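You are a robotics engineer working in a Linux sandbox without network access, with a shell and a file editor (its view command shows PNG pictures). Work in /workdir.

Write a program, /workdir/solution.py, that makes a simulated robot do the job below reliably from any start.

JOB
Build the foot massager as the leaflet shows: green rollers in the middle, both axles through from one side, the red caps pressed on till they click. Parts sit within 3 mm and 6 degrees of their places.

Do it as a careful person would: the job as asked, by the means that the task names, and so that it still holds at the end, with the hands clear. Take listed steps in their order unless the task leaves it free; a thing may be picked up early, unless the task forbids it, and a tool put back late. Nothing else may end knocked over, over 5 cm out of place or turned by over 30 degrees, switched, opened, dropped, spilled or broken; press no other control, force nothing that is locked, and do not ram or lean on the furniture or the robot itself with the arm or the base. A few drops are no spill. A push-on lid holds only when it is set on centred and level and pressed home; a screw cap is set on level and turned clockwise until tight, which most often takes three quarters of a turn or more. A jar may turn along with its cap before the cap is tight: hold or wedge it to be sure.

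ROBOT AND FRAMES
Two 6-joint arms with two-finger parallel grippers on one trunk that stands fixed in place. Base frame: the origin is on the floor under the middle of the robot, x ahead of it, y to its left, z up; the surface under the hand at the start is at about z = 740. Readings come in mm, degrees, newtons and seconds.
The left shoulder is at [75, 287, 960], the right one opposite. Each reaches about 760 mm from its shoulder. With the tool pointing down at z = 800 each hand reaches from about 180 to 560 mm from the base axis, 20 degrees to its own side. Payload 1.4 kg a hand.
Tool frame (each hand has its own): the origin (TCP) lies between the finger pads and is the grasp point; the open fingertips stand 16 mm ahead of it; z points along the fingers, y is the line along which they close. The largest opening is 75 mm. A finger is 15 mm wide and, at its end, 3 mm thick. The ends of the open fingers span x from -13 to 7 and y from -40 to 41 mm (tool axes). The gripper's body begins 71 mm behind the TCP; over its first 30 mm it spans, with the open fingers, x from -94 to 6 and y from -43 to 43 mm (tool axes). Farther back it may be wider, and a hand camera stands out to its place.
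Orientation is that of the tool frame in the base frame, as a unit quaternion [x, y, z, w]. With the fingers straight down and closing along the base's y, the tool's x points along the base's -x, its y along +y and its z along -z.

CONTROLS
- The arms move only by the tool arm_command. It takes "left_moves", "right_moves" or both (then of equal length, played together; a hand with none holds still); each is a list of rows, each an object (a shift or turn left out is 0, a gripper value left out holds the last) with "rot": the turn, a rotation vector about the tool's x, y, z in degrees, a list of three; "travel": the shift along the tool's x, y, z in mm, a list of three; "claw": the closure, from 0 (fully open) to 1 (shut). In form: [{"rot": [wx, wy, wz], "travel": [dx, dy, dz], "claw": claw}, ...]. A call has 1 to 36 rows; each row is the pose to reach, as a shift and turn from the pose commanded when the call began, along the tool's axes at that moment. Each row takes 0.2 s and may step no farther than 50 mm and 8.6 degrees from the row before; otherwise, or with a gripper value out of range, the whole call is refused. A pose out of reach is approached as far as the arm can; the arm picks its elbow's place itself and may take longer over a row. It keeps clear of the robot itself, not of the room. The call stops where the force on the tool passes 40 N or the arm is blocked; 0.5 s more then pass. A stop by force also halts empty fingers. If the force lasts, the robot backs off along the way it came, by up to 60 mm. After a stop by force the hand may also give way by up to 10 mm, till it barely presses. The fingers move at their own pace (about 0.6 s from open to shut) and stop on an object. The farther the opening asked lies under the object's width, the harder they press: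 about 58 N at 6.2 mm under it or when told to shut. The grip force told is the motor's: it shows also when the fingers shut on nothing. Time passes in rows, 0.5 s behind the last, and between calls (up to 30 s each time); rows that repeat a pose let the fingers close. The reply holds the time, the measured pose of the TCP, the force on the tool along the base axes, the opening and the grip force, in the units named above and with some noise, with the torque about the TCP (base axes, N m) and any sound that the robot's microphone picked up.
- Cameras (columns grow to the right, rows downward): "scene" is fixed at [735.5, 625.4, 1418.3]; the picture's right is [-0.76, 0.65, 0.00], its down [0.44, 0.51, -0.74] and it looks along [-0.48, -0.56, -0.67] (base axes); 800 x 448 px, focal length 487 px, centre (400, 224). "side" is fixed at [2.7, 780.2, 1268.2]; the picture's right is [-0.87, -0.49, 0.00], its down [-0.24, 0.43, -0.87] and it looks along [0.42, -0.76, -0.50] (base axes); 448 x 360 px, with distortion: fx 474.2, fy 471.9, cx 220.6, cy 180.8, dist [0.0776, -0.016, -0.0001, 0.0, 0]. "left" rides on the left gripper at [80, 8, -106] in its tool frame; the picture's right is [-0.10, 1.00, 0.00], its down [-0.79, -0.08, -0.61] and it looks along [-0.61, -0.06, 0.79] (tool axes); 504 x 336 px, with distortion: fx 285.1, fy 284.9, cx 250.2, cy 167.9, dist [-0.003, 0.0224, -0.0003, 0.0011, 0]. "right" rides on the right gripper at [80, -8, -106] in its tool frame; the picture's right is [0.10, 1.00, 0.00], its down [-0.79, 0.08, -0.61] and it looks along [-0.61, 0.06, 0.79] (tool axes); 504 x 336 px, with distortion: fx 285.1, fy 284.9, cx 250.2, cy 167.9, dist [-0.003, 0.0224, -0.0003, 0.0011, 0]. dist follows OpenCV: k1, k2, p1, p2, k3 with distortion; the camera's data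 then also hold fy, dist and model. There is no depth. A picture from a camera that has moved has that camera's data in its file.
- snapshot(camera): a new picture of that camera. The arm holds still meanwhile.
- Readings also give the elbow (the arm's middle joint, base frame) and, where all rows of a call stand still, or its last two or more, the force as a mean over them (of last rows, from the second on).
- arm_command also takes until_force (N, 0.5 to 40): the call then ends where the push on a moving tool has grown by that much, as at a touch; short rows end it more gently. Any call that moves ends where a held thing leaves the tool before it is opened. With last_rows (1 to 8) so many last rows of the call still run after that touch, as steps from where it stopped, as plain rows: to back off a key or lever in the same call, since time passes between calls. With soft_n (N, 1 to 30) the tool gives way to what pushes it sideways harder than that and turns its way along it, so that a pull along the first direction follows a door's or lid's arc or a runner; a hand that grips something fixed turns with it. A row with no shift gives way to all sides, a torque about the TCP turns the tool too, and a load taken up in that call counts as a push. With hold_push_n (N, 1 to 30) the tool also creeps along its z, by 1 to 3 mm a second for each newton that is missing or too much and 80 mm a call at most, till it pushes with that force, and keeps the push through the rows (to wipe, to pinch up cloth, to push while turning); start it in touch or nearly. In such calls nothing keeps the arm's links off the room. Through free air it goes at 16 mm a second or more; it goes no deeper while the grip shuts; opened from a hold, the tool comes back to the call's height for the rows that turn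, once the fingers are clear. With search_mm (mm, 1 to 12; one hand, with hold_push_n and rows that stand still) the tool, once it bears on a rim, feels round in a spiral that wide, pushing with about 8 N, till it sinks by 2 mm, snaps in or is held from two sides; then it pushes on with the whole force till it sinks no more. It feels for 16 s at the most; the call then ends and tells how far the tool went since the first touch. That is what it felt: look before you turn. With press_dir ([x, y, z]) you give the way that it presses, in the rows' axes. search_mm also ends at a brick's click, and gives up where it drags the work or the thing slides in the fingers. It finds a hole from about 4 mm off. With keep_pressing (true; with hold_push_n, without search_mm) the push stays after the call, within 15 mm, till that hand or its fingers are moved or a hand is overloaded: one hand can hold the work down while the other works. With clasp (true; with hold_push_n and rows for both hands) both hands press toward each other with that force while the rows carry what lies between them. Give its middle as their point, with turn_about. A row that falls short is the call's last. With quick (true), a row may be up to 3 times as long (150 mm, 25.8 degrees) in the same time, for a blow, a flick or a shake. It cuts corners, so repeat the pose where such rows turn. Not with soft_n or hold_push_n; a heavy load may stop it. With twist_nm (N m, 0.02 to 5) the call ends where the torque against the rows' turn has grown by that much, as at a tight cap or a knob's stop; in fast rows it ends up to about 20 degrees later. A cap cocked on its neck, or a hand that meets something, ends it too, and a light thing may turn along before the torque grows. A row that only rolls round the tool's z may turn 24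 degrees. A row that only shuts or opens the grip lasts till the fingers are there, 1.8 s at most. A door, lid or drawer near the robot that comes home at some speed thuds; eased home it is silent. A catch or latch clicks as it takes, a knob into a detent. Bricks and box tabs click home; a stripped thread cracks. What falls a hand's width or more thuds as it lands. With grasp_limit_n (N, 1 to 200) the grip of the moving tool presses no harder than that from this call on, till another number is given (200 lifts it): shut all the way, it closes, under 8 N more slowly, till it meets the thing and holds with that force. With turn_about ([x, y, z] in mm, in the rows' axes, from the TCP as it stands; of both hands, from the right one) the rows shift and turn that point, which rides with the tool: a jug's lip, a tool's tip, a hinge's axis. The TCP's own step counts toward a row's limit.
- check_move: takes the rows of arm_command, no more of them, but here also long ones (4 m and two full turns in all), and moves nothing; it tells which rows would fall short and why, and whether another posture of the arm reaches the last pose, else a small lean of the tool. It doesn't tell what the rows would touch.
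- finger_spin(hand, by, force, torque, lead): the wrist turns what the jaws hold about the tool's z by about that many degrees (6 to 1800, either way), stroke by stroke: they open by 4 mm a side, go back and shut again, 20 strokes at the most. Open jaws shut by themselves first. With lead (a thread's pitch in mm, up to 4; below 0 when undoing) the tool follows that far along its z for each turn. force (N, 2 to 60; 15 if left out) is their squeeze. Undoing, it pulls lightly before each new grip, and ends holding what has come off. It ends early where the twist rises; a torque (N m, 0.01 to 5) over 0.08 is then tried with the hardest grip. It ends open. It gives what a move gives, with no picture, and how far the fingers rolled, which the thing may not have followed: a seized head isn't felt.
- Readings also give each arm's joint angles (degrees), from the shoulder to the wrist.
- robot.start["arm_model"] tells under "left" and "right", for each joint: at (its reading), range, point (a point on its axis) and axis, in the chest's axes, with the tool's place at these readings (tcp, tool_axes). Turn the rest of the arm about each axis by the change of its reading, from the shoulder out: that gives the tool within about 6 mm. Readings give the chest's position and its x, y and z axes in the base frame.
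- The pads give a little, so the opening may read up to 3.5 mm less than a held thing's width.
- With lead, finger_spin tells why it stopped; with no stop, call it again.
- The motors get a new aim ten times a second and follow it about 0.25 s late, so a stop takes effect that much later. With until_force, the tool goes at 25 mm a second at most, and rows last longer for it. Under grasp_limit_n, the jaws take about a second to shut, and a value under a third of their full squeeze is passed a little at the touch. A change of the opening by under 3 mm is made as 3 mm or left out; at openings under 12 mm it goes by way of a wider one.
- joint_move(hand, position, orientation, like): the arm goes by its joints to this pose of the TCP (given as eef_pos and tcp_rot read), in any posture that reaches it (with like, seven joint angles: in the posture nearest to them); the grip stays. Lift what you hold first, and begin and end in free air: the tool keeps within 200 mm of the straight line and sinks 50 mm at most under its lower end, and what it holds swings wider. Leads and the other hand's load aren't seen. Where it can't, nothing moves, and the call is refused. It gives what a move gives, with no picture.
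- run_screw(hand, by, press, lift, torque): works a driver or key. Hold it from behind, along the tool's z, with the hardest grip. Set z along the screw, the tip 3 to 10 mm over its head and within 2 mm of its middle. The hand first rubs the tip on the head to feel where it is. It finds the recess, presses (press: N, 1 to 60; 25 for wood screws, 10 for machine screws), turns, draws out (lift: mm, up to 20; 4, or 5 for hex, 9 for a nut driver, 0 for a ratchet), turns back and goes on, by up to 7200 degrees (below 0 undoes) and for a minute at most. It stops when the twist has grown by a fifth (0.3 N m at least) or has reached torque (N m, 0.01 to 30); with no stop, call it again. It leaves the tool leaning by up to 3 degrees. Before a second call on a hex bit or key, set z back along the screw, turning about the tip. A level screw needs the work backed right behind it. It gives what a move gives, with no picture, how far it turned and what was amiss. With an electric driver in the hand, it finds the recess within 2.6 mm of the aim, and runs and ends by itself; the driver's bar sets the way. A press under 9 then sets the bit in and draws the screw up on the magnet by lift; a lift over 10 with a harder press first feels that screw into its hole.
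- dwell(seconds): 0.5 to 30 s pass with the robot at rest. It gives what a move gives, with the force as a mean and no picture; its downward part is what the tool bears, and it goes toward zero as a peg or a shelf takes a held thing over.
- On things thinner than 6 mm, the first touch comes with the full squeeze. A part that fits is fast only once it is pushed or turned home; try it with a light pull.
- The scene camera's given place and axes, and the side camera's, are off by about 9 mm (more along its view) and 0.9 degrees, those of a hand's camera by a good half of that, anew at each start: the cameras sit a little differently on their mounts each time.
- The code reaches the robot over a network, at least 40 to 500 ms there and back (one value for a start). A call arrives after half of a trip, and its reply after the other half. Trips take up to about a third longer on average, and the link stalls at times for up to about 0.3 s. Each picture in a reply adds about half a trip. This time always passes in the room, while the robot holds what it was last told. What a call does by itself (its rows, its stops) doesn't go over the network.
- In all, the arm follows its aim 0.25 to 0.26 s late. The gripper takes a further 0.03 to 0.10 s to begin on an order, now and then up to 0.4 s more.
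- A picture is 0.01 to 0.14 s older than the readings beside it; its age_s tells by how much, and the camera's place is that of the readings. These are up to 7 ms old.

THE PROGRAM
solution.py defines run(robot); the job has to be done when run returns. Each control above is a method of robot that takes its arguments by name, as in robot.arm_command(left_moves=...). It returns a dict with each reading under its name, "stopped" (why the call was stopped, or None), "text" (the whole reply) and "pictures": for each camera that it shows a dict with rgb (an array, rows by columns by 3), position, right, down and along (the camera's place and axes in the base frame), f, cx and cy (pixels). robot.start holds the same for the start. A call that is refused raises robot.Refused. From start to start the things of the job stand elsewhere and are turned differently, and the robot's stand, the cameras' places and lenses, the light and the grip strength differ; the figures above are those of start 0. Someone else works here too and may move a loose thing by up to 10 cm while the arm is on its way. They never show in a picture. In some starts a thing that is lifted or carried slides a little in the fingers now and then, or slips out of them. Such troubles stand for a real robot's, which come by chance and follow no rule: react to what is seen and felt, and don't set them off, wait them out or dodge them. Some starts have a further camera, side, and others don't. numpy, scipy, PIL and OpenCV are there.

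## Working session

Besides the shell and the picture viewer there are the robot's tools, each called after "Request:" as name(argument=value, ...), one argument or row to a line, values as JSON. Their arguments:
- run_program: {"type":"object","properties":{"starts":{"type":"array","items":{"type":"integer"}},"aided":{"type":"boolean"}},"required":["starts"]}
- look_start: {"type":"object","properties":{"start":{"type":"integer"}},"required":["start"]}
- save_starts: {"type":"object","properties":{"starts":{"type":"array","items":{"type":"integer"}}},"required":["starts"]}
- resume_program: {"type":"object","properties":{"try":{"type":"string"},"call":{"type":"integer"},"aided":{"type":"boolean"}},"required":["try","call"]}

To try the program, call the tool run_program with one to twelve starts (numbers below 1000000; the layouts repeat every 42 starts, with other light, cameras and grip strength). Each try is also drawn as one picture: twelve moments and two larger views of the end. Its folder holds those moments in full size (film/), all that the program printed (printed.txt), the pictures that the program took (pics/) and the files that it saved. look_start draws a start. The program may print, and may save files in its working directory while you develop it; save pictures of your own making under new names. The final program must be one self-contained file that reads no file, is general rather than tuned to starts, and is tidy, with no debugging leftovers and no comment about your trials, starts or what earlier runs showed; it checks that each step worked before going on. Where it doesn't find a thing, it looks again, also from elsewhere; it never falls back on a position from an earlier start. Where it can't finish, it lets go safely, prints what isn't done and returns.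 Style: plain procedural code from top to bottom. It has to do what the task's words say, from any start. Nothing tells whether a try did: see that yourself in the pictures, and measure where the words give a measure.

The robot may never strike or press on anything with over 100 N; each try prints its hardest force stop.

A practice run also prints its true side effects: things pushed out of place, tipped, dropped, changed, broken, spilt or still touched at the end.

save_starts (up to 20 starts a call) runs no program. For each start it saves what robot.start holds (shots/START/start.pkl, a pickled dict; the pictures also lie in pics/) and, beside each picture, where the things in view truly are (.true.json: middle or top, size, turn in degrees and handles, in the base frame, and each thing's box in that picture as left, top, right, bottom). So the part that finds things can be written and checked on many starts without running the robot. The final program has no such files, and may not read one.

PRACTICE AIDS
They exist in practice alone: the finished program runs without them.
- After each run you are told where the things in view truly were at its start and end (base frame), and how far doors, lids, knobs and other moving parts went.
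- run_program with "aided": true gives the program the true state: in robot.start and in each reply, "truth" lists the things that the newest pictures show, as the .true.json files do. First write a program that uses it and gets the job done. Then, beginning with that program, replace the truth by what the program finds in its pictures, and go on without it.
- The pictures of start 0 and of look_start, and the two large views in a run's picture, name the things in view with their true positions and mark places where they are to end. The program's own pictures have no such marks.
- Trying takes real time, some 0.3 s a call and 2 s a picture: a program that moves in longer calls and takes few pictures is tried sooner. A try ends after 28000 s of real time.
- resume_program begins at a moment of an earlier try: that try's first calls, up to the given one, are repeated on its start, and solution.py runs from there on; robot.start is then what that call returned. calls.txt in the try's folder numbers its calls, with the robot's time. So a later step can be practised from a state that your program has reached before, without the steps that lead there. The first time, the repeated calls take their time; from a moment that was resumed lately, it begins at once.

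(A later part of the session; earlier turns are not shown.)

Request:
run_program(
  starts=[37,9,15,21,28,5,11,23],
  aided=true,
)

```text
start 37: the program ran to its end; ended at 1233 s after 815 calls; force stops 0; side effects: none; picture: runs/038_start37/film.png
truly, at the start (base frame, mm): massager frame middle [524.0, 300.0, 767.0], turned -82.0 degrees; ribbed roller middle [476.0, -70.0, 772.0], turned 65.0 degrees; studded roller middle [476.0, -210.0, 772.0], turned -96.0 degrees; ribbed roller middle [401.0, -140.0, 772.0], turned -145.0 degrees; ribbed roller middle [401.0, -210.0, 772.0], turned -158.0 degrees; studded roller middle [401.0, -70.0, 772.0], turned -12.0 degrees; ribbed roller middle [476.0, -140.0, 772.0], turned -96.0 degrees; steel axle middle [304.0, 371.0, 760.0], turned 0.0 degrees; steel axle middle [358.0, 371.0, 760.0], turned 0.0 degrees; axle cap middle [341.0, -111.0, 761.0], turned 90.0 degrees; axle cap middle [341.0, -171.0, 761.0], turned 90.0 degrees; leaflet middle [744.0, 168.0, 873.0], turned -96.0 degrees
truly, at the end (base frame, mm): massager frame middle [347.0, 94.0, 767.0], turned -109.0 degrees; ribbed roller middle [391.0, 122.0, 774.0], turned -19.0 degrees; studded roller middle [315.0, 104.0, 774.0], turned -19.0 degrees; ribbed roller middle [365.0, 45.0, 774.0], turned -19.0 degrees; ribbed roller middle [302.0, 65.0, 774.0], turned -19.0 degrees; studded roller middle [378.0, 83.0, 774.0], turned -19.0 degrees; ribbed roller middle [328.0, 142.0, 774.0], turned -19.0 degrees; steel axle middle [316.0, 107.0, 775.0], turned -19.0 degrees; steel axle middle [379.0, 86.0, 775.0], turned -19.0 degrees; axle cap middle [350.0, 1.0, 775.0], turned 161.0 degrees; axle cap middle [288.0, 22.0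, 775.0], turned 161.0 degrees
Mishap: the brown part isn't where it was
Mishap: the green part isn't where it was
Mishap: the brown part isn't where it was
Mishap: the green part isn't where it was
Mishap: the cap part isn't where it was
BUILT

start 9: the program ran to its end; ended at 479 s after 225 calls; force stops 0; side effects: fr axle1 is still touched; picture: runs/038_start9/film.png
truly, at the start (base frame, mm): massager frame middle [391.0, 137.0, 767.0], turned 77.0 degrees; ribbed roller middle [476.0, -70.0, 772.0], turned 65.0 degrees; studded roller middle [476.0, -210.0, 772.0], turned -96.0 degrees; ribbed roller middle [401.0, -140.0, 772.0], turned -145.0 degrees; ribbed roller middle [401.0, -210.0, 772.0], turned -158.0 degrees; studded roller middle [401.0, -70.0, 772.0], turned -12.0 degrees; ribbed roller middle [476.0, -140.0, 772.0], turned -96.0 degrees; steel axle middle [304.0, 371.0, 760.0], turned 0.0 degrees; steel axle middle [358.0, 371.0, 760.0], turned 0.0 degrees; axle cap middle [341.0, -111.0, 761.0], turned 90.0 degrees; axle cap middle [351.0, -213.0, 759.0], turned -89.0 degrees; leaflet middle [651.0, 202.0, 873.0], turned -88.0 degrees
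truly, at the end (base frame, mm): massager frame middle [364.0, 94.0, 767.0], turned 66.0 degrees; ribbed roller middle [412.0, 119.0, 773.0], turned -24.0 degrees; studded roller middle [476.0, -210.0, 772.0], turned -96.0 degrees; ribbed roller middle [378.0, 42.0, 773.0], turned 156.0 degrees; ribbed roller middle [401.0, -210.0, 772.0], turned -158.0 degrees; studded roller middle [395.0, 81.0, 773.0], turned 156.0 degrees; ribbed roller middle [476.0, -140.0, 772.0], turned -96.0 degrees; steel axle middle [304.0, 371.0, 760.0], turned 0.0 degrees; steel axle middle [469.0, 250.0, 839.0], turned -26.0 degrees; axle cap middle [341.0, -111.0, 761.0], turned 90.0 degrees; axle cap middle [351.0, -213.0, 759.0], turned -89.0 degrees; leaflet middle [651.0, 202.0, 873.0], turned -88.0 degrees
Mishap: the axle part is not to be seen in the hand
Mishap: the axle part is not to be seen in the hand
Mishap: a place is out of reach
Mishap: a place is out of reach
Mishap: a place is out of reach
Mishap: a place is out of reach
Mishap: a place is out of reach
Mishap: a place is out of reach
Mishap: a place is out of reach
NOT DONE row1
Mishap: a place is out of reach
Mishap: a place is out of reach

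start 15: the program ran to its end; ended at 876 s after 496 calls; force stops 0; side effects: none; picture: runs/038_start15/film.png
truly, at the start (base frame, mm): massager frame middle [355.0, 111.0, 767.0], turned -147.0 degrees; ribbed roller middle [476.0, -120.0, 772.0], turned 65.0 degrees; studded roller middle [476.0, -260.0, 772.0], turned -96.0 degrees; ribbed roller middle [401.0, -190.0, 772.0], turned -145.0 degrees; ribbed roller middle [401.0, -260.0, 772.0], turned -158.0 degrees; studded roller middle [401.0, -120.0, 772.0], turned -12.0 degrees; ribbed roller middle [476.0, -190.0, 772.0], turned -96.0 degrees; steel axle middle [304.0, 321.0, 760.0], turned 0.0 degrees; steel axle middle [358.0, 321.0, 760.0], turned 0.0 degrees; axle cap middle [334.0, -113.0, 759.0], turned -85.0 degrees; axle cap middle [341.0, -221.0, 761.0], turned 90.0 degrees; leaflet middle [707.0, 198.0, 873.0], turned -78.0 degrees
truly, at the end (base frame, mm): massager frame middle [366.0, 34.0, 767.0], turned -112.0 degrees; ribbed roller middle [410.0, 54.0, 774.0], turned -22.0 degrees; studded roller middle [658.0, -48.0, 762.0], turned -103.0 degrees; ribbed roller middle [380.0, -18.0, 774.0], turned 158.0 degrees; ribbed roller middle [319.0, 7.0, 773.0], turned -22.0 degrees; studded roller middle [395.0, 18.0, 774.0], turned -22.0 degrees; ribbed roller middle [352.0, 85.0, 773.0], turned -22.0 degrees; steel axle middle [304.0, 321.0, 760.0], turned 0.0 degrees; steel axle middle [400.0, 29.0, 775.0], turned -22.0 degrees; axle cap middle [334.0, -113.0, 759.0], turned -85.0 degrees; axle cap middle [341.0, -221.0, 761.0], turned 90.0 degrees
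Mishap: the brown part isn't where it was
Mishap: the green part has slipped out
Mishap: neither hand can take the green part
Mishap: neither hand can take the green part
Mishap: neither hand can take the green part
Mishap: neither hand can take the green part
Mishap: neither hand can take the green part
Mishap: neither hand can take the green part
Mishap: neither hand can take the green part
NOT DONE row-1

start 21: the program ran to its end; ended at 1298 s after 727 calls; force stops 0; side effects: none; picture: runs/038_start21/film.png
truly, at the start (base frame, mm): massager frame middle [428.0, 59.0, 767.0], turned -17.0 degrees; ribbed roller middle [476.0, -170.0, 772.0], turned 65.0 degrees; studded roller middle [476.0, -310.0, 772.0], turned -96.0 degrees; ribbed roller middle [401.0, -240.0, 772.0], turned -145.0 degrees; ribbed roller middle [401.0, -310.0, 772.0], turned -158.0 degrees; studded roller middle [401.0, -170.0, 772.0], turned -12.0 degrees; ribbed roller middle [476.0, -240.0, 772.0], turned -96.0 degrees; steel axle middle [304.0, 271.0, 760.0], turned 0.0 degrees; steel axle middle [358.0, 271.0, 760.0], turned 0.0 degrees; axle cap middle [341.0, -211.0, 761.0], turned 90.0 degrees; axle cap middle [331.0, -165.0, 759.0], turned -84.0 degrees
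truly, at the end (base frame, mm): massager frame middle [311.0, -5.0, 767.0], turned 85.0 degrees; ribbed roller middle [348.0, 33.0, 774.0], turned -5.0 degrees; studded roller middle [278.0, -2.0, 774.0], turned -5.0 degrees; ribbed roller middle [340.0, -48.0, 774.0], turned -5.0 degrees; ribbed roller middle [275.0, -42.0, 774.0], turned -5.0 degrees; studded roller middle [344.0, -8.0, 774.0], turned -5.0 degrees; ribbed roller middle [282.0, 39.0, 774.0], turned -5.0 degrees; steel axle middle [279.0, 1.0, 775.0], turned -5.0 degrees; steel axle middle [344.0, -5.0, 775.0], turned -5.0 degrees; axle cap middle [271.0, -88.0, 775.0], turned 175.0 degrees; axle cap middle [336.0, -94.0, 775.0], turned 175.0 degrees
Mishap: the brown part isn't where it was
BUILT

start 28: the program ran to its end; ended at 1258 s after 712 calls; force stops 0; side effects: none; picture: runs/038_start28/film.png
truly, at the start (base frame, mm): massager frame middle [485.0, 46.0, 767.0], turned -100.0 degrees; ribbed roller middle [476.0, -170.0, 772.0], turned 65.0 degrees; studded roller middle [476.0, -310.0, 772.0], turned -96.0 degrees; ribbed roller middle [401.0, -240.0, 772.0], turned -145.0 degrees; ribbed roller middle [401.0, -310.0, 772.0], turned -158.0 degrees; studded roller middle [401.0, -170.0, 772.0], turned -12.0 degrees; ribbed roller middle [476.0, -240.0, 772.0], turned -96.0 degrees; steel axle middle [304.0, 271.0, 760.0], turned 0.0 degrees; steel axle middle [358.0, 271.0, 760.0], turned 0.0 degrees; axle cap middle [341.0, -211.0, 761.0], turned 90.0 degrees; axle cap middle [332.0, -312.0, 759.0], turned 173.0 degrees
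truly, at the end (base frame, mm): massager frame middle [305.0, -3.0, 767.0], turned -89.0 degrees; ribbed roller middle [337.0, 38.0, 774.0], turned 1.0 degrees; studded roller middle [272.0, -5.0, 774.0], turned 1.0 degrees; ribbed roller middle [338.0, -43.0, 774.0], turned 1.0 degrees; ribbed roller middle [272.0, -46.0, 774.0], turned 1.0 degrees; studded roller middle [338.0, -3.0, 774.0], turned 1.0 degrees; ribbed roller middle [271.0, 38.0, 774.0], turned 1.0 degrees; steel axle middle [271.0, -1.0, 775.0], turned 1.0 degrees; steel axle middle [338.0, -1.0, 775.0], turned 1.0 degrees; axle cap middle [339.0, -90.0, 775.0], turned 2.0 degrees; axle cap middle [273.0, -90.0, 775.0], turned -179.0 degrees
Mishap: the brown part isn't where it was
BUILT

start 5: the program ran to its end; ended at 276 s after 128 calls; force stops 0; side effects: none; picture: runs/038_start5/film.png
truly, at the start (base frame, mm): massager frame middle [421.0, 209.0, 767.0], turned -85.0 degrees; ribbed roller middle [476.0, -20.0, 772.0], turned 65.0 degrees; studded roller middle [476.0, -160.0, 772.0], turned -96.0 degrees; ribbed roller middle [401.0, -90.0, 772.0], turned -145.0 degrees; ribbed roller middle [401.0, -160.0, 772.0], turned -158.0 degrees; studded roller middle [401.0, -20.0, 772.0], turned -12.0 degrees; ribbed roller middle [476.0, -90.0, 772.0], turned -96.0 degrees; steel axle middle [304.0, 421.0, 760.0], turned 0.0 degrees; steel axle middle [358.0, 421.0, 760.0], turned 0.0 degrees; axle cap middle [341.0, -61.0, 761.0], turned 90.0 degrees; axle cap middle [341.0, -121.0, 761.0], turned 90.0 degrees; leaflet middle [668.0, 219.0, 873.0], turned -96.0 degrees
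truly, at the end (base frame, mm): massager frame middle [384.0, 119.0, 767.0], turned -105.0 degrees; ribbed roller middle [578.0, -106.0, 762.0], turned -46.0 degrees; studded roller middle [476.0, -160.0, 772.0], turned -96.0 degrees; ribbed roller middle [401.0, -90.0, 772.0], turned -145.0 degrees; ribbed roller middle [401.0, -160.0, 772.0], turned -158.0 degrees; studded roller middle [401.0, -20.0, 772.0], turned -12.0 degrees; ribbed roller middle [476.0, -90.0, 772.0], turned -96.0 degrees; steel axle middle [304.0, 421.0, 760.0], turned 0.0 degrees; steel axle middle [358.0, 421.0, 760.0], turned 0.0 degrees; axle cap middle [341.0, -61.0, 761.0], turned 90.0 degrees; axle cap middle [341.0, -121.0, 761.0], turned 90.0 degrees; leaflet middle [668.0, 219.0, 873.0], turned -96.0 degrees
Mishap: the right hand has no room at the frame
Mishap: the right hand has no room at the frame
Mishap: the right hand has no room at the frame
Mishap: the right hand has no room at the frame
Mishap: the right hand has no room at the frame
Mishap: the right hand has no room at the frame
Mishap: the right hand has no room at the frame
Mishap: the right hand has no room at the frame
Mishap: the right hand has no room at the frame
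NOT DONE row1

start 11: the program ran to its end; ended at 1400 s after 917 calls; force stops 0; side effects: none; picture: runs/038_start11/film.png
truly, at the start (base frame, mm): massager frame middle [490.0, -38.0, 767.0], turned 168.0 degrees; ribbed roller middle [576.0, -220.0, 772.0], turned 65.0 degrees; studded roller middle [576.0, -360.0, 772.0], turned -96.0 degrees; ribbed roller middle [501.0, -290.0, 772.0], turned -145.0 degrees; ribbed roller middle [501.0, -360.0, 772.0], turned -158.0 degrees; studded roller middle [501.0, -220.0, 772.0], turned -12.0 degrees; ribbed roller middle [576.0, -290.0, 772.0], turned -96.0 degrees; steel axle middle [404.0, 221.0, 760.0], turned 0.0 degrees; steel axle middle [458.0, 221.0, 760.0], turned 0.0 degrees; axle cap middle [441.0, -261.0, 761.0], turned 90.0 degrees; axle cap middle [441.0, -321.0, 761.0], turned 90.0 degrees
truly, at the end (base frame, mm): massager frame middle [391.0, -59.0, 767.0], turned -92.0 degrees; ribbed roller middle [426.0, -20.0, 774.0], turned -2.0 degrees; studded roller middle [358.0, -59.0, 774.0], turned 178.0 degrees; ribbed roller middle [423.0, -100.0, 774.0], turned 178.0 degrees; ribbed roller middle [357.0, -98.0, 774.0], turned -2.0 degrees; studded roller middle [424.0, -60.0, 774.0], turned -2.0 degrees; ribbed roller middle [360.0, -17.0, 774.0], turned 178.0 degrees; steel axle middle [424.0, -57.0, 775.0], turned -2.0 degrees; steel axle middle [358.0, -55.0, 775.0], turned -2.0 degrees; axle cap middle [421.0, -147.0, 775.0], turned 178.0 degrees; axle cap middle [355.0, -145.0, 775.0], turned -2.0 degrees
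Mishap: the roller meets something on its way down
Mishap: the roller meets something on its way down
BUILT

start 23: the program ran to its end; ended at 242 s after 132 calls; force stops 0; side effects: none; picture: runs/038_start23/film.png
truly, at the start (base frame, mm): massager frame middle [528.0, -15.0, 767.0], turned 88.0 degrees; ribbed roller middle [576.0, -170.0, 772.0], turned 65.0 degrees; studded roller middle [576.0, -310.0, 772.0], turned -96.0 degrees; ribbed roller middle [501.0, -240.0, 772.0], turned -145.0 degrees; ribbed roller middle [501.0, -310.0, 772.0], turned -158.0 degrees; studded roller middle [501.0, -170.0, 772.0], turned -12.0 degrees; ribbed roller middle [576.0, -240.0, 772.0], turned -96.0 degrees; steel axle middle [404.0, 271.0, 760.0], turned 0.0 degrees; steel axle middle [458.0, 271.0, 760.0], turned 0.0 degrees; axle cap middle [441.0, -211.0, 761.0], turned 90.0 degrees; axle cap middle [441.0, -271.0, 761.0], turned 90.0 degrees
truly, at the end (base frame, mm): massager frame middle [476.0, -8.0, 767.0], turned 75.0 degrees; ribbed roller middle [518.0, 23.0, 773.0], turned 165.0 degrees; studded roller middle [576.0, -310.0, 772.0], turned -96.0 degrees; ribbed roller middle [501.0, -240.0, 772.0], turned -145.0 degrees; ribbed roller middle [501.0, -310.0, 772.0], turned -158.0 degrees; studded roller middle [501.0, -170.0, 772.0], turned -12.0 degrees; ribbed roller middle [576.0, -240.0, 772.0], turned -96.0 degrees; steel axle middle [404.0, 271.0, 760.0], turned 0.0 degrees; steel axle middle [458.0, 271.0, 760.0], turned 0.0 degrees; axle cap middle [441.0, -211.0, 761.0], turned 90.0 degrees; axle cap middle [441.0, -271.0, 761.0], turned 90.0 degrees; leaflet middle [830.0, -2.0, 873.0], turned -89.0 degrees
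Mishap: the brown part isn't where it was
Mishap: a place is out of reach
Mishap: a place is out of reach
Mishap: a place is out of reach
Mishap: a place is out of reach
Mishap: a place is out of reach
Mishap: a place is out of reach
Mishap: a place is out of reach
Mishap: a place is out of reach
NOT DONE row1
Mishap: a place is out of reach
Mishap: a place is out of reach
```

```bash
cd /workdir; ./lg 038_start9 | sed -n '/misfits/,$p' | cut -c1-260 | head -120
```

```text
[84 202s] misfits [1, 4, 15, 5, 1, 3, 4, 3, 2, 2, 2, 1, 1, 0, 1, 1, 3, 2, 2, 0, 6, 3, 2, 6, 1] [array([ 0.7, -0. ,  0. , -5.1, -0.7,  4.3]), array([-1.1,  0.8,  0. ,  2.1,  1.3,  1.4])]
[84 202s] TRUTH frame [364.0, 94.0, 767.0] 246.0 
[85 204s]    look right 0 0 0 1
[90 220s] close look brown 137 0.81 2 [-0.1  7.5  5.9  0.  -0.3 -0.4]
[93 226s]    settle right [1.9 1.8 1.4]
[95 229s]    settle right [5.3 1.2]
[98 233s]    settle right [1.6 1.3]
[99 235s] shut right 42.90
[99 235s] grasped [ 0.2 -0.4  1.  -0.  -0.1 -0. ]
[101 238s]    settle right [6.3 0.7]
[104 244s] frame seen right 146 0.99 [-0.6  0.4  0.3  0.3  0.  -0.1]
[104 244s] held seen 0 1 69 0.74 1 [-0.1  0.2 -0.1  0.  -0.   0.1]
[108 251s]    settle right [0.9 1.5 2.1 1.6 0.5]
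[110 254s]    settle right [5.  0.7]
[120 268s]    settle right [5.1 4.9 4.8]
[120 268s] creep held up 1 2 [-1.9 -4.2  1. ]
[122 271s]    settle right [4.9 4.9 4.8]
[122 271s] laid 0 -8.00 [-40.8  33.   34.8]
[124 275s] TRUTH frame [364.0, 94.0, 767.0] 246.0 ribb[-42.   32.8  33. ]
[124 275s]    look right 0 0 15 1
[126 280s] frame seen right 204 1.00 [-0.3  1.3  0.5 -0.6  0.2  0. ]
[126 280s]    look right 0 0 0 1
[128 283s] frame seen right 183 0.99 [ 1.4 -0.5  0.2 -0.5  0.3  0.1]
[128 283s]    seated brown [-44.7  33. ] 45 0.85 [ 5.7 -0.4 -0.   0.  -0.   0.1] 
[129 285s]    look right 0 0 0 1
[133 295s] close look brown 131 0.79 2 [-1.6  1.2  3.6 -0.   0.1  0.3]
[138 304s]    settle right [2.1 1.3]
[139 305s] shut right 42.90
[139 305s] grasped [ 0.1 -1.4 -0.9 -0.1  0.2  0.1]
[143 314s] frame seen right 132 0.99 [-0.4 -1.7  0.1  0.3 -0.1 -0.1]
[143 314s] held seen 0 1 74 0.84 1 [-0.1  0.  -1.   0.  -0.   0.1]
[148 322s]    settle right [0.8 0.9 1.  1.4 0.9 0.8]
[159 337s]    settle right [3.8 3.6 3.6]
[159 337s] laid 0 8.00 [42.4 33.9 35.3]
[161 341s] TRUTH frame [364.0, 94.0, 767.0] 246.0 ribb[-42.   32.8  33. ] ribb[40.9 33.5 33. ]
[161 341s]    look right 0 0 15 1
[163 347s] frame seen right 174 1.00 [-0.4  0.4 -0.3 -0.4  0.   0. ]
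[163 347s]    look right 0 0 0 1
[165 350s] frame seen right 181 0.99 [ 1.8 -0.3 -0.1 -0.5  0.2  0.1]
[165 350s]    seated brown [-43.9  33. ] 42 0.79 [ 4.9  0.3 -0.   0.  -0.   1.6] 
[165 350s]    seated brown [41.7 33. ] 50 0.96 [-2.7  0.3 -0.  -0.  -0.   0.4] 
[166 352s]    look right 0 0 0 1
[170 362s] close look green 167 0.97 2 [-0.4  0.8  3.8  0.  -0.9  1.3]
[175 371s] shut right 43.20
[175 371s] grasped [ 0.2 -0.2 -0.4  0.   0.  -0.2]
[179 379s] frame seen right 140 1.00 [-1.3 -1.   0.1  0.3  0.2 -0.1]
[179 379s] held seen 0 1 90 0.83 1 [ 0.1  0.1 -1.5 -0.   0.9 -0. ]
[181 383s]    settle right [1.3 2.4 0.3]
[189 394s]    settle right [3.4 2.3]
[190 396s]    settle right [6.1 0.7]
[190 396s] laid 0 0 [-1.2 33.1 32.8]
[192 400s] TRUTH frame [364.0, 94.0, 767.0] 246.0 ribb[-42.4  33.7  33. ] ribb[41.8 33.9 33. ] stud[-0.7 33.6 33. ]
[192 400s]    look right 0 0 15 1
[194 405s] frame seen right 148 1.00 [-0.9  0.4  0.9 -0.2  0.1 -0. ]
[194 405s]    look right 0 0 0 1
[196 408s] frame seen right 169 0.98 [ 1.7 -0.5  0.1 -0.3  0.   0.1]
[196 408s]    seated brown [-43.3  33. ] 32 0.76 [ 4.3 -0.1 -0.   0.   0.   0.5] 
[196 408s]    seated brown [41.9 33. ] 41 0.80 [-2.9  1.2 -0.1  0.  -0.  -0.1] 
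[196 408s]    seated green [-1. 33.] 90 1.00 [ 1.   0.8 -0.   0.  -0.   0.6] 
[198 416s]    look left 0 0 0 1
[202 426s] close look axle 318 0.97 2 [ 0.2 -3.3  6.3 -0.   2.   0.9]
[204 430s]    settle left [2.  1.1]
[206 433s]    settle left [5.2 1. ]
[209 437s] shut left 20.80
[209 437s] grasped [ 0.6 -0.9 -0.2 -0.  -0.2 -0.2]
[212 444s]    look right 0 12 0 1
[214 449s] frame seen right 116 0.89 [-0.2 -1.7 -0.7  0.2  0.2 -0.1]
[214 449s] held seen 0 1 0 0.00 0 [ 0.  0.  0.  0.  0. -0.]
[214 449s] held seen 4 1 0 0.00 0 [-0.5  0.  -0.8  0.   4.  -0. ]
[214 449s] held seen -4 1 0 0.00 0 [ 0.4  0.   0.8 -0.  -4.  -0. ]
[214 449s] held seen 8 1 0 0.00 0 [-1.1  0.  -1.5  0.   8.  -0. ]
[214 449s] held seen -8 1 0 0.00 0 [ 0.8  0.   1.7 -0.  -8.  -0. ]
[214 449s] held seen 12 1 0 0.00 0 [-1.7 -0.  -2.2  0.  12.  -0. ]
[214 449s] held seen -12 1 0 0.00 0 [  1.2  -0.    2.5  -0.  -12.   -0. ]
[214 449s] held seen 17 1 5 0.08 0 [-2.5  0.  -3.   0.  17.  -0. ]
[214 449s] held seen -17 1 0 0.00 0 [  1.5   0.    3.6  -0.  -17.   -0. ]
[214 449s] held seen 22 1 0 0.00 0 [-3.4  0.  -3.8  0.  22.  -0. ]
[214 449s] held seen 28 1 0 0.00 0 [-4.6  0.  -4.6  0.  28.  -0. ]
[214 449s] held seen 34 1 0 0.00 0 [-5.8  0.  -5.2  0.  34.  -0. ]
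[214 449s] MISHAP the axle part is not to be seen in the hand 
 ['  File "solution.py", line 1446, in sight_held', '    raise Mishap("the " + held["kind"] + " part is not to be seen in the hand")'] frame [364.0, 94.0, 767.0] 246.0 ribb[-42.4  33.7  33. 
[217 457s]    look right 0 0 15 1
[219 460s] frame seen right 157 1.00 [-0.9  0.3  0.6 -0.4 -0.   0. ]
[219 460s]    look right 0 0 0 1
[221 463s] frame seen right 160 0.99 [ 1.  -0.   0.1 -0.4  0.1  0.1]
[221 463s]    seated brown [-41.2  33. ] 34 0.87 [ 2.2 -0.2 -0.   0.   0.   0.7] 
[221 463s]    seated brown [41.9 33. ] 46 0.88 [-2.9  0.9 -0.   0.  -0.  -0.3] 
[221 463s]    seated green [-1.1 33. ] 86 1.00 [ 0.1  0.8 -0.   0.   0.   1.1] 
[223 472s]    look right 0 12 0 1
[225 478s] frame seen right 112 0.88 [-0.1 -1.  -0.7  0.3  0.2 -0.1]
[225 478s] held seen 0 1 6 0.10 0 [ 0.  0.  0. -0. -0. -0.]
[225 478s] held seen 4 1 0 0.00 0 [-0.5 -0.  -0.8 -0.   4.  -0. ]
[225 478s] held seen -4 1 0 0.00 0 [ 0.4 -0.   0.8 -0.  -4.  -0. ]
[225 478s] held seen 8 1 0 0.00 0 [-1.1 -0.  -1.5  0.   8.  -0. ]
[225 478s] held seen -8 1 0 0.00 0 [ 0.8 -0.   1.7 -0.  -8.  -0. ]
[225 478s] held seen 12 1 0 0.00 0 [-1.7 -0.  -2.2  0.  12.  -0. ]
[225 478s] held seen -12 1 0 0.00 0 [  1.2  -0.    2.5  -0.  -12.   -0. ]
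[225 478s] held seen 17 1 5 0.08 0 [-2.5 -0.  -3.   0.  17.  -0. ]
[225 478s] held seen -17 1 0 0.00 0 [  1.5   0.    3.6  -0.  -17.   -0. ]
[225 478s] held seen 22 1 0 0.00 0 [-3.4 -0.  -3.8  0.  22.  -0. ]
[225 478s] held seen 28 1 0 0.00 0 [-4.6 -0.  -4.6  0.  28.  -0. ]
[225 478s] held seen 34 1 0 0.00 0 [-5.8 -0.  -5.2  0.  34.  -0. ]
[225 478s] MISHAP the axle part is not to be seen in the hand 
 ['  File "solution.py", line 1446, in sight_held', '    raise Mishap("the " + held["kind"] + " part is not to be seen in the hand")'] frame [364.0, 94.0, 767.0] 246.0 ribb[-42.4  33.7  33. 
[225 478s] MISHAP a place is out of reach 
 ['  File "solution.py", line 674, in line', '    raise Mishap("a place is out of reach")'] frame [364.0, 94.0, 767.0] 246.0 ribb[-42.4  33.7  33. ] ribb[41.8 33.9 33. ] stud[-0.7 33.6 33. ]
[225 478s] MISHAP a place is out of reach 
 ['  File "solution.py", line 674, in line', '    raise Mishap("a place is out of reach")'] frame [364.0, 94.0, 767.0] 246.0 ribb[-42.4  33.7  33. ] ribb[41.8 33.9 33. ] stud[-0.7 33.6 33. ]
[225 478s] MISHAP a place is out of reach 
 ['  File "solution.py", line 674, in line', '    raise Mishap("a place is out of reach")'] frame [364.0, 94.0, 767.0] 246.0 ribb[-42.4  33.7  33. ] ribb[41.8 33.9 33. ] stud[-0.7 33.6 33. ]
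[225 478s] MISHAP a place is out of reach 
 ['  File "solution.py", line 674, in line', '    raise Mishap("a place is out of reach")'] frame [364.0, 94.0, 767.0] 246.0 ribb[-42.4  33.7  33. ] ribb[41.8 33.9 33. ] stud[-0.7 33.6 33. ]
[225 478s] MISHAP a place is out of reach 
 ['  File "solution.py", line 674, in line', '    raise Mishap("a place is out of reach")'] frame [364.0, 94.0, 767.0] 246.0 ribb[-42.4  33.7  33. ] ribb[41.8 33.9 33. ] stud[-0.7 33.6 33. ]
[225 478s] MISHAP a place is out of reach 
 ['  File "solution.py", line 674, in line', '    raise Mishap("a place is out of reach")'] frame [364.0, 94.0, 767.0] 246.0 ribb[-42.4  33.7  33. ] ribb[41.8 33.9 33. ] stud[-0.7 33.6 33. ]
[225 478s] MISHAP a place is out of reach 
 ['  File "solution.py", line 674, in line', '    raise Mishap("a place is out of reach")'] frame [364.0, 94.0, 767.0] 246.0 ribb[-42.4  33.7  33. ] ribb[41.8 33.9 33. ] stud[-0.7 33.6 33. ]
[225 478s] NOT DONE row1
[225 478s] real 451.47
```

View /workdir/runs/038_start9/film.png

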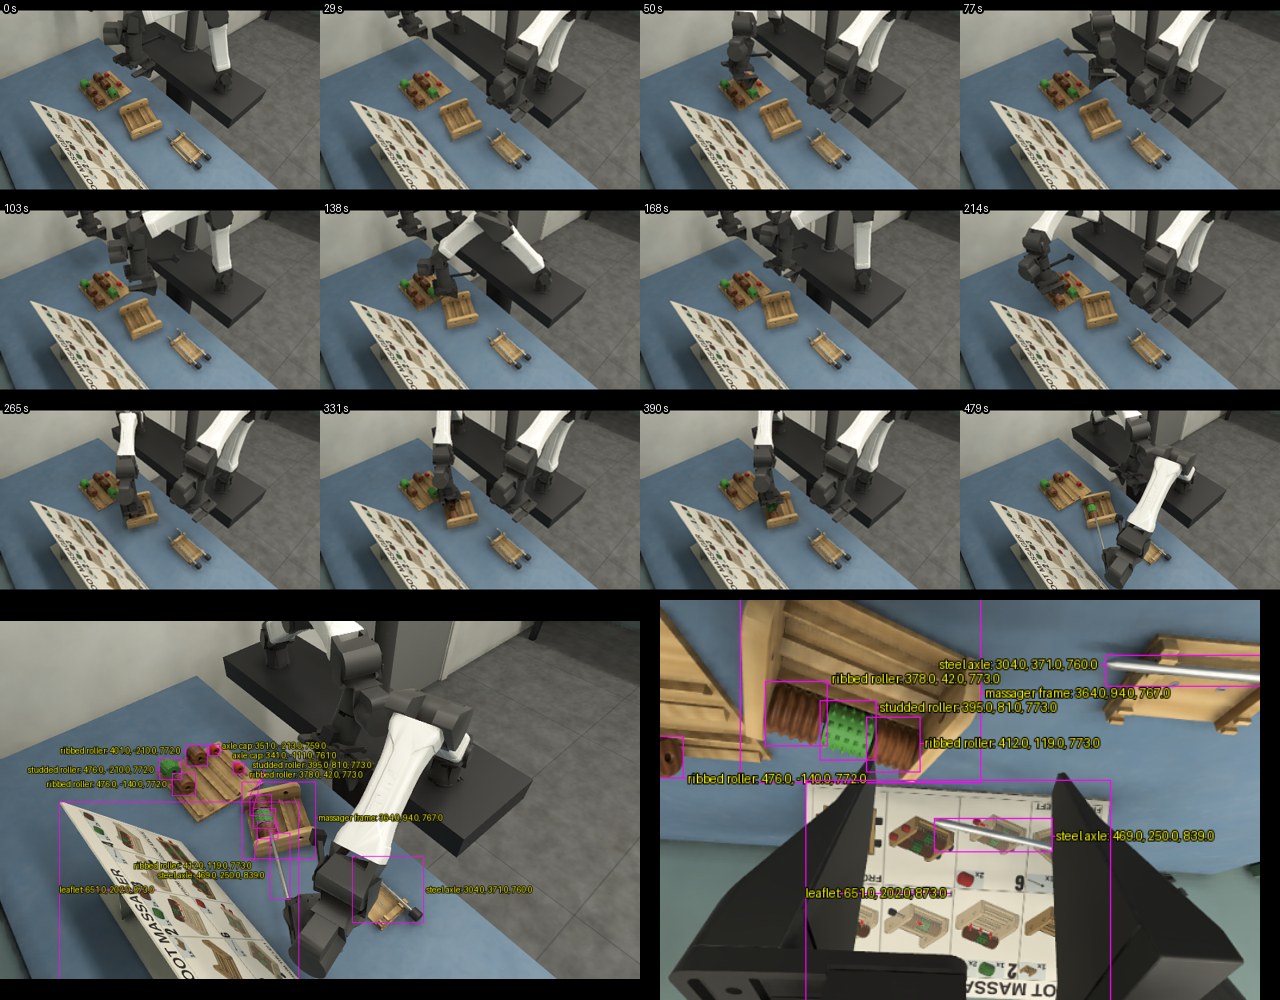

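```bash
cd /workdir; ./lg 038_start23 | sed -n '/misfits/,$p' | cut -c1-260 | head -50; ./lg 038_start5 | sed -n '/work place/,$p' | cut -c1-260 | head -70
```

```text
[85 164s] misfits [1, 4, 2, 3, 1, 3, 5, 2, 1, 2, 3, 3, 1, 1, 1, 1, 2, 1, 1, 0, 3, 1, 2, 5, 2] [array([-1.1,  0.1,  0.1,  3.4, -1.2,  3.4]), array([-0.7,  0.3, -0.1,  0.6, -3.6,  0.4])]
[85 164s] TRUTH frame [475.0, -8.0, 767.0] 255.0 
[86 166s]    look right 0 12 0 1
[91 179s] close look brown 80 0.55 1 [ 3.7  5.1  1.7  0.  -0.1  0.7]
[91 179s]    look right 0 0 15 1
[94 187s]    look right 0 24 0 1
[96 192s]    look right 0 0 -15 1
[98 196s] MISHAP the brown part isn't where it was 
 ['  File "solution.py", line 1564, in fetch', '    raise Mishap("the " + kind + " part isn\'t where it was")'] frame [475.0, -8.0, 767.0] 255.0 
[101 200s]    look right 0 12 0 1
[105 210s] close look brown 120 0.74 2 [-0.4  1.2  0.5 -0.  -0.4 -0.5]
[110 216s] shut right 42.60
[110 216s] grasped [ 0.7 -1.4 -0.9 -0.3 -0.1  0. ]
[115 224s] frame seen right 159 1.00 [-0.7 -0.7  0.3  0.6  0.4 -0.3]
[115 224s] held seen 0 1 82 0.88 1 [-0.1  0.2  0.3  0.  -0.   0.1]
[116 225s]    settle right [2.7 0.5]
[123 232s]    settle right [3.9 1.1]
[128 237s]    settle right [5.1 4.6 4.5]
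[128 237s] creep held up 1 2 [-1.4 -3.8  2.1]
[130 239s]    settle right [4.8 4.7 4.6]
[130 239s] laid -8 -8.00 [-41.6  32.6  35.9]
[132 242s] TRUTH frame [476.0, -8.0, 767.0] 255.0 ribb[-40.8  32.5  33. ]
[132 242s] MISHAP a place is out of reach 
 ['  File "solution.py", line 674, in line', '    raise Mishap("a place is out of reach")'] frame [476.0, -8.0, 767.0] 255.0 ribb[-40.8  32.5  33. ]
[132 242s] MISHAP a place is out of reach 
 ['  File "solution.py", line 674, in line', '    raise Mishap("a place is out of reach")'] frame [476.0, -8.0, 767.0] 255.0 ribb[-40.8  32.5  33. ]
[132 242s] MISHAP a place is out of reach 
 ['  File "solution.py", line 674, in line', '    raise Mishap("a place is out of reach")'] frame [476.0, -8.0, 767.0] 255.0 ribb[-40.8  32.5  33. ]
[132 242s] MISHAP a place is out of reach 
 ['  File "solution.py", line 674, in line', '    raise Mishap("a place is out of reach")'] frame [476.0, -8.0, 767.0] 255.0 ribb[-40.8  32.5  33. ]
[132 242s] MISHAP a place is out of reach 
 ['  File "solution.py", line 674, in line', '    raise Mishap("a place is out of reach")'] frame [476.0, -8.0, 767.0] 255.0 ribb[-40.8  32.5  33. ]
[132 242s] MISHAP a place is out of reach 
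 ['  File "solution.py", line 674, in line', '    raise Mishap("a place is out of reach")'] frame [476.0, -8.0, 767.0] 255.0 ribb[-40.8  32.5  33. ]
[132 242s] MISHAP a place is out of reach 
 ['  File "solution.py", line 674, in line', '    raise Mishap("a place is out of reach")'] frame [476.0, -8.0, 767.0] 255.0 ribb[-40.8  32.5  33. ]
[132 242s] MISHAP a place is out of reach 
 ['  File "solution.py", line 674, in line', '    raise Mishap("a place is out of reach")'] frame [476.0, -8.0, 767.0] 255.0 ribb[-40.8  32.5  33. ]
[132 242s] NOT DONE row1
[132 242s] real 236.89
[48 108s] work place [370. 120.] -105.00 9.33 6.81
[48 108s] frame at [406.3 206.8 -85.3] cost inf 9.33
[48 108s] carry 1 1 -19.71 1 14.00 (np.float64(40.0), 'left') [ 0.  0. -1.]
[48 108s]    look left 0 0 0 1
[50 120s] frame seen left 202 1.00 [ 0.2  1.4  0.3 -0.1 -0.1 -0.1]
[54 127s]    settle left [4.5 3.5 1.5]
[58 132s] shut left 14.00
[60 138s] carried 14.00 [-1.9 -3.  -0.7  0.5  0.  -0.1]
[62 142s]    look left 0 0 0 1
[64 145s] frame seen left 165 0.85 [ 0.5 -0.3  0.4 -0.2 -0.4 -0.3]
[64 145s] frame at [ 370.6  116.1 -105.2] cost 10.28 9.33
[64 145s]    look left 0 0 0 1
[66 152s] frame seen left 162 0.92 [ 0.5 -0.3  0.1 -0.  -0.4  0. ]
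[66 152s]    look left 0 0 0 1
[68 156s] frame seen left 159 0.85 [ 0.6 -0.3  0.1  0.1 -0.2 -0.1]
[68 156s]    look left 0 0 0 1
[70 160s] frame seen left 169 0.90 [-0.3 -1.3 -0.  -0.5 -0.2  0.1]
[70 160s]    look left 0 0 0 1
[72 164s] frame seen left 178 1.00 [ 0.   0.8  0.4  0.2 -0.2  0.1]
[72 164s]    look left 0 0 0 1
[74 168s] frame seen left 183 0.99 [-0.3 -0.  -1.   0.3 -0.  -0. ]
[75 174s]    look right 0 0 15 1
[77 179s] frame seen right 165 0.95 [-0.7 -1.8 -1.2 -0.6  0.   0. ]
[77 179s]    look right 0 0 0 1
[79 184s] frame seen right 215 0.96 [ 0.9 -0.2 -0.5  0.4 -0.3 -0.1]
[79 184s]    look right 0 24 0 1
[81 188s] frame seen right 184 1.00 [-0.3  0.2  0.1  0.1  0.1 -0.1]
[81 188s]    look right 0 0 0 1
[83 192s] frame seen right 161 1.00 [ 0.5 -0.8 -1.8 -0.5 -0.   0.1]
[83 192s]    look right 0 0 -15 1
[85 196s] frame seen right 132 1.00 [-0.1  1.1  0.4  0.  -0.3  0. ]
[85 196s] misfits [1, 1, 3, 2, 4, 1, 3, 1, 1, 1, 2, 2, 1, 0, 1, 1, 1, 3, 1, 2, 4, 5, 1, 5, 2] [array([-0.2, -0.2,  1.7,  2. , -0.8,  3.9]), array([-0.2,  0.9, -0.4,  4. , -0.6, -6.9])]
[85 196s] TRUTH frame [384.0, 119.0, 767.0] -105.0 
[86 198s]    look right 0 0 0 1
[91 214s] close look brown 126 0.78 2 [ 1.1  1.3  3.3 -0.  -0.   0.6]
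[94 219s]    settle right [2.  5.1 0.7]
[98 224s] shut right 43.20
[98 224s] grasped [-0.6  1.4 -2.3  0.2  0.1 -0. ]
[101 230s] MISHAP the right hand has no room at the frame 
 ['  File "solution.py", line 1196, in lean_at', '    raise Mishap("the " + hand + " hand has no room at the frame")'] frame [384.0, 119.0, 767.0] -105.0 
[103 232s] MISHAP the right hand has no room at the frame 
 ['  File "solution.py", line 1196, in lean_at', '    raise Mishap("the " + hand + " hand has no room at the frame")'] frame [384.0, 119.0, 767.0] -105.0 
[105 235s] MISHAP the right hand has no room at the frame 
 ['  File "solution.py", line 1196, in lean_at', '    raise Mishap("the " + hand + " hand has no room at the frame")'] frame [384.0, 119.0, 767.0] -105.0 
[107 238s] MISHAP the right hand has no room at the frame 
 ['  File "solution.py", line 1196, in lean_at', '    raise Mishap("the " + hand + " hand has no room at the frame")'] frame [384.0, 119.0, 767.0] -105.0 
[109 241s] MISHAP the right hand has no room at the frame 
 ['  File "solution.py", line 1196, in lean_at', '    raise Mishap("the " + hand + " hand has no room at the frame")'] frame [384.0, 119.0, 767.0] -105.0 
[111 244s] MISHAP the right hand has no room at the frame 
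 ['  File "solution.py", line 1196, in lean_at', '    raise Mishap("the " + hand + " hand has no room at the frame")'] frame [384.0, 119.0, 767.0] -105.0 
[113 247s] MISHAP the right hand has no room at the frame 
 ['  File "solution.py", line 1196, in lean_at', '    raise Mishap("the " + hand + " hand has no room at the frame")'] frame [384.0, 119.0, 767.0] -105.0 
[115 250s] MISHAP the right hand has no room at the frame 
 ['  File "solution.py", line 1196, in lean_at', '    raise Mishap("the " + hand + " hand has no room at the frame")'] frame [384.0, 119.0, 767.0] -105.0 
[117 253s] MISHAP the right hand has no room at the frame 
 ['  File "solution.py", line 1196, in lean_at', '    raise Mishap("the " + hand + " hand has no room at the frame")'] frame [384.0, 119.0, 767.0] -105.0 
[117 253s] NOT DONE row1
[128 276s] real 262.83
```

```bash
cd /workdir; ./lg 038_start15 | grep -v -e '   look' -e settle | tail -50 | cut -c1-260; ls runs/038_start9 runs/038_start23 runs/038_start5 | head -90
```

```text
[461 821s]    seated brown [ 42.2 -33. ] 63 1.00 [-3.2  0.7 -0.  -0.   0.   0.8] 
[461 821s] MISHAP neither hand can take the green part 
 ['  File "solution.py", line 1497, in relay_plan', '    raise Mishap("neither hand can take the " + kind + " part")'] frame [366.0, 34.0, 767.0] -112.0 ribb[-35.   33.3  34. ] ribb[43.  32.
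[465 827s] frame seen right 139 0.93 [-1.2 -0.3  0.   0.  -0.2 -0.1]
[467 830s] frame seen right 152 0.97 [ 1.3 -0.1 -0.1 -0.  -0.1  0.1]
[467 830s]    seated brown [-36.1  33. ] 37 0.95 [ 0.  -0.3 -0.   0.  -0.  -0.2] 
[467 830s]    seated brown [42.4 33. ] 38 1.00 [-3.4 -0.3 -0.   0.  -0.  -0. ] 
[467 830s]    seated green [ 3.3 33. ] 63 0.98 [ 0.   0.4 -0.1 -0.   0.   0.4] 
[467 830s]    seated brown [-43.8 -33. ] 58 0.91 [ 4.8  0.5 -0.1 -0.  -0.1  0.1] 
[467 830s]    seated brown [ 42.2 -33. ] 62 0.98 [-3.2  0.8 -0.  -0.   0.   0.3] 
[467 830s] MISHAP neither hand can take the green part 
 ['  File "solution.py", line 1497, in relay_plan', '    raise Mishap("neither hand can take the " + kind + " part")'] frame [366.0, 34.0, 767.0] -112.0 ribb[-35.   33.3  34. ] ribb[43.  32.
[471 836s] frame seen right 132 0.92 [-0.8 -0.4  0.1  0.  -0.3 -0.1]
[473 838s] frame seen right 157 0.98 [ 1.1  0.2 -0.   0.   0.   0. ]
[473 838s]    seated brown [-36.1  33. ] 38 1.00 [ 0.  -0.2 -0.  -0.  -0.   0.3] 
[473 838s]    seated brown [42.3 33. ] 38 1.00 [-3.3 -0.2 -0.1  0.  -0.  -0.3] 
[473 838s]    seated green [ 3.2 33. ] 63 1.00 [ 0.1  0.4 -0.1 -0.   0.   0.7] 
[473 838s]    seated brown [-44. -33.] 63 0.98 [ 5.   0.2 -0.  -0.  -0.1  0.1] 
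[473 838s]    seated brown [ 42.2 -33. ] 63 1.00 [-3.2  0.8 -0.  -0.  -0.   0.8] 
[473 838s] MISHAP neither hand can take the green part 
 ['  File "solution.py", line 1497, in relay_plan', '    raise Mishap("neither hand can take the " + kind + " part")'] frame [366.0, 34.0, 767.0] -112.0 ribb[-35.   33.3  34. ] ribb[43.  32.
[477 844s] frame seen right 145 0.93 [-1.1 -0.1  0.2  0.  -0.2 -0.1]
[479 847s] frame seen right 158 0.98 [ 1.2  0.2  0.2 -0.1 -0.   0.1]
[479 847s]    seated brown [-36.1  33. ] 39 1.00 [ 0.  -0.1 -0.1  0.   0.   0.7] 
[479 847s]    seated brown [42.3 33. ] 38 1.00 [-3.3 -0.3 -0.   0.  -0.   0.2] 
[479 847s]    seated green [ 3.3 33. ] 62 1.00 [-0.1  0.4 -0.1 -0.   0.   0.2] 
[479 847s]    seated brown [-43.9 -33. ] 63 0.98 [ 4.9  0.2 -0.  -0.  -0.2 -0.9] 
[479 847s]    seated brown [ 42.1 -33. ] 63 1.00 [-3.1  0.8 -0.  -0.   0.   0.7] 
[479 847s] MISHAP neither hand can take the green part 
 ['  File "solution.py", line 1497, in relay_plan', '    raise Mishap("neither hand can take the " + kind + " part")'] frame [366.0, 34.0, 767.0] -112.0 ribb[-35.   33.3  34. ] ribb[43.  32.
[483 853s] frame seen right 128 0.91 [-1.  -0.2  0.1  0.  -0.3 -0.1]
[485 856s] frame seen right 162 0.98 [ 1.3  0.1 -0.  -0.   0.   0.1]
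[485 856s]    seated brown [-35.9  33. ] 37 0.97 [-0.2 -0.5 -0.   0.   0.  -0.3] 
[485 856s]    seated brown [42.3 33. ] 38 1.00 [-3.3 -0.2 -0.1  0.  -0.   0.1] 
[485 856s]    seated green [ 3.3 33. ] 58 1.00 [-0.   0.4 -0.1 -0.   0.   0.2] 
[485 856s]    seated brown [-43.9 -33. ] 62 0.97 [ 4.9  0.4 -0.  -0.  -0.1 -1.2] 
[485 856s]    seated brown [ 42.2 -33. ] 63 1.00 [-3.2  1.  -0.  -0.  -0.   0.2] 
[485 856s] MISHAP neither hand can take the green part 
 ['  File "solution.py", line 1497, in relay_plan', '    raise Mishap("neither hand can take the " + kind + " part")'] frame [366.0, 34.0, 767.0] -112.0 ribb[-35.   33.3  34. ] ribb[43.  32.
[489 862s] frame seen right 122 0.91 [-1.2 -0.   0.   0.1 -0.3 -0.1]
[491 865s] frame seen right 154 0.97 [ 1.1 -0.   0.1 -0.1  0.1  0.1]
[491 865s]    seated brown [-35.9  33. ] 39 1.00 [-0.1 -0.4 -0.   0.  -0.   0.1] 
[491 865s]    seated brown [42.4 33. ] 36 0.97 [-3.4 -0.4 -0.   0.  -0.   0.1] 
[491 865s]    seated green [ 3.4 33. ] 54 0.98 [-0.1  0.4 -0.1  0.   0.   0. ] 
[491 865s]    seated brown [-44.1 -33. ] 62 0.97 [ 5.1  0.2 -0.  -0.  -0.2 -0.8] 
[491 865s]    seated brown [ 42.3 -33. ] 63 1.00 [-3.3  0.9 -0.  -0.   0.   0.1] 
[491 865s] MISHAP neither hand can take the green part 
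 ['  File "solution.py", line 1497, in relay_plan', '    raise Mishap("neither hand can take the " + kind + " part")'] frame [366.0, 34.0, 767.0] -112.0 ribb[-35.   33.3  34. ] ribb[43.  32.
[491 865s] NOT DONE row-1
[496 876s] real 970.41
runs/038_start23:
calls.txt
d115_held.pkl
film
film.png
log.txt
o091_look0.jpg
o091_look1.jpg
o105_look0.jpg
o105_look1.jpg
o115_held0.jpg
pics
printed.txt
solution.py
state_mishap132.pkl
state_mishap98.pkl
state_placed.pkl
state_studied.pkl
texts.txt

runs/038_start5:
calls.txt
film
film.png
log.txt
o091_look0.jpg
o091_look1.jpg
pics
printed.txt
solution.py
state_mishap101.pkl
state_mishap103.pkl
state_mishap105.pkl
state_mishap107.pkl
state_mishap109.pkl
state_mishap111.pkl
state_mishap113.pkl
state_mishap115.pkl
state_mishap117.pkl
state_placed.pkl
state_studied.pkl
texts.txt

runs/038_start9:
calls.txt
d104_held.pkl
d128_seated2.pkl
d143_held.pkl
d165_seated2.pkl
d179_held.pkl
d196_seated2.pkl
d214_held.pkl
d221_seated2.pkl
d225_held.pkl
film
film.png
log.txt
o090_look0.jpg
o090_look1.jpg
o104_held0.jpg
o128_seated-1.jpg
o128_seated1.jpg
o133_look0.jpg
o133_look1.jpg
o143_held0.jpg
o165_seated-1.jpg
o165_seated1.jpg
o170_look0.jpg
o170_look1.jpg
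o179_held0.jpg
o196_seated-1.jpg
o196_seated1.jpg
o202_look0.jpg
o202_look1.jpg
o214_held0.jpg
o221_seated-1.jpg
o221_seated1.jpg
o225_held0.jpg
pics
printed.txt
solution.py
state_mishap214.pkl
state_mishap225.pkl
state_placed.pkl
state_studied.pkl
texts.txt
```

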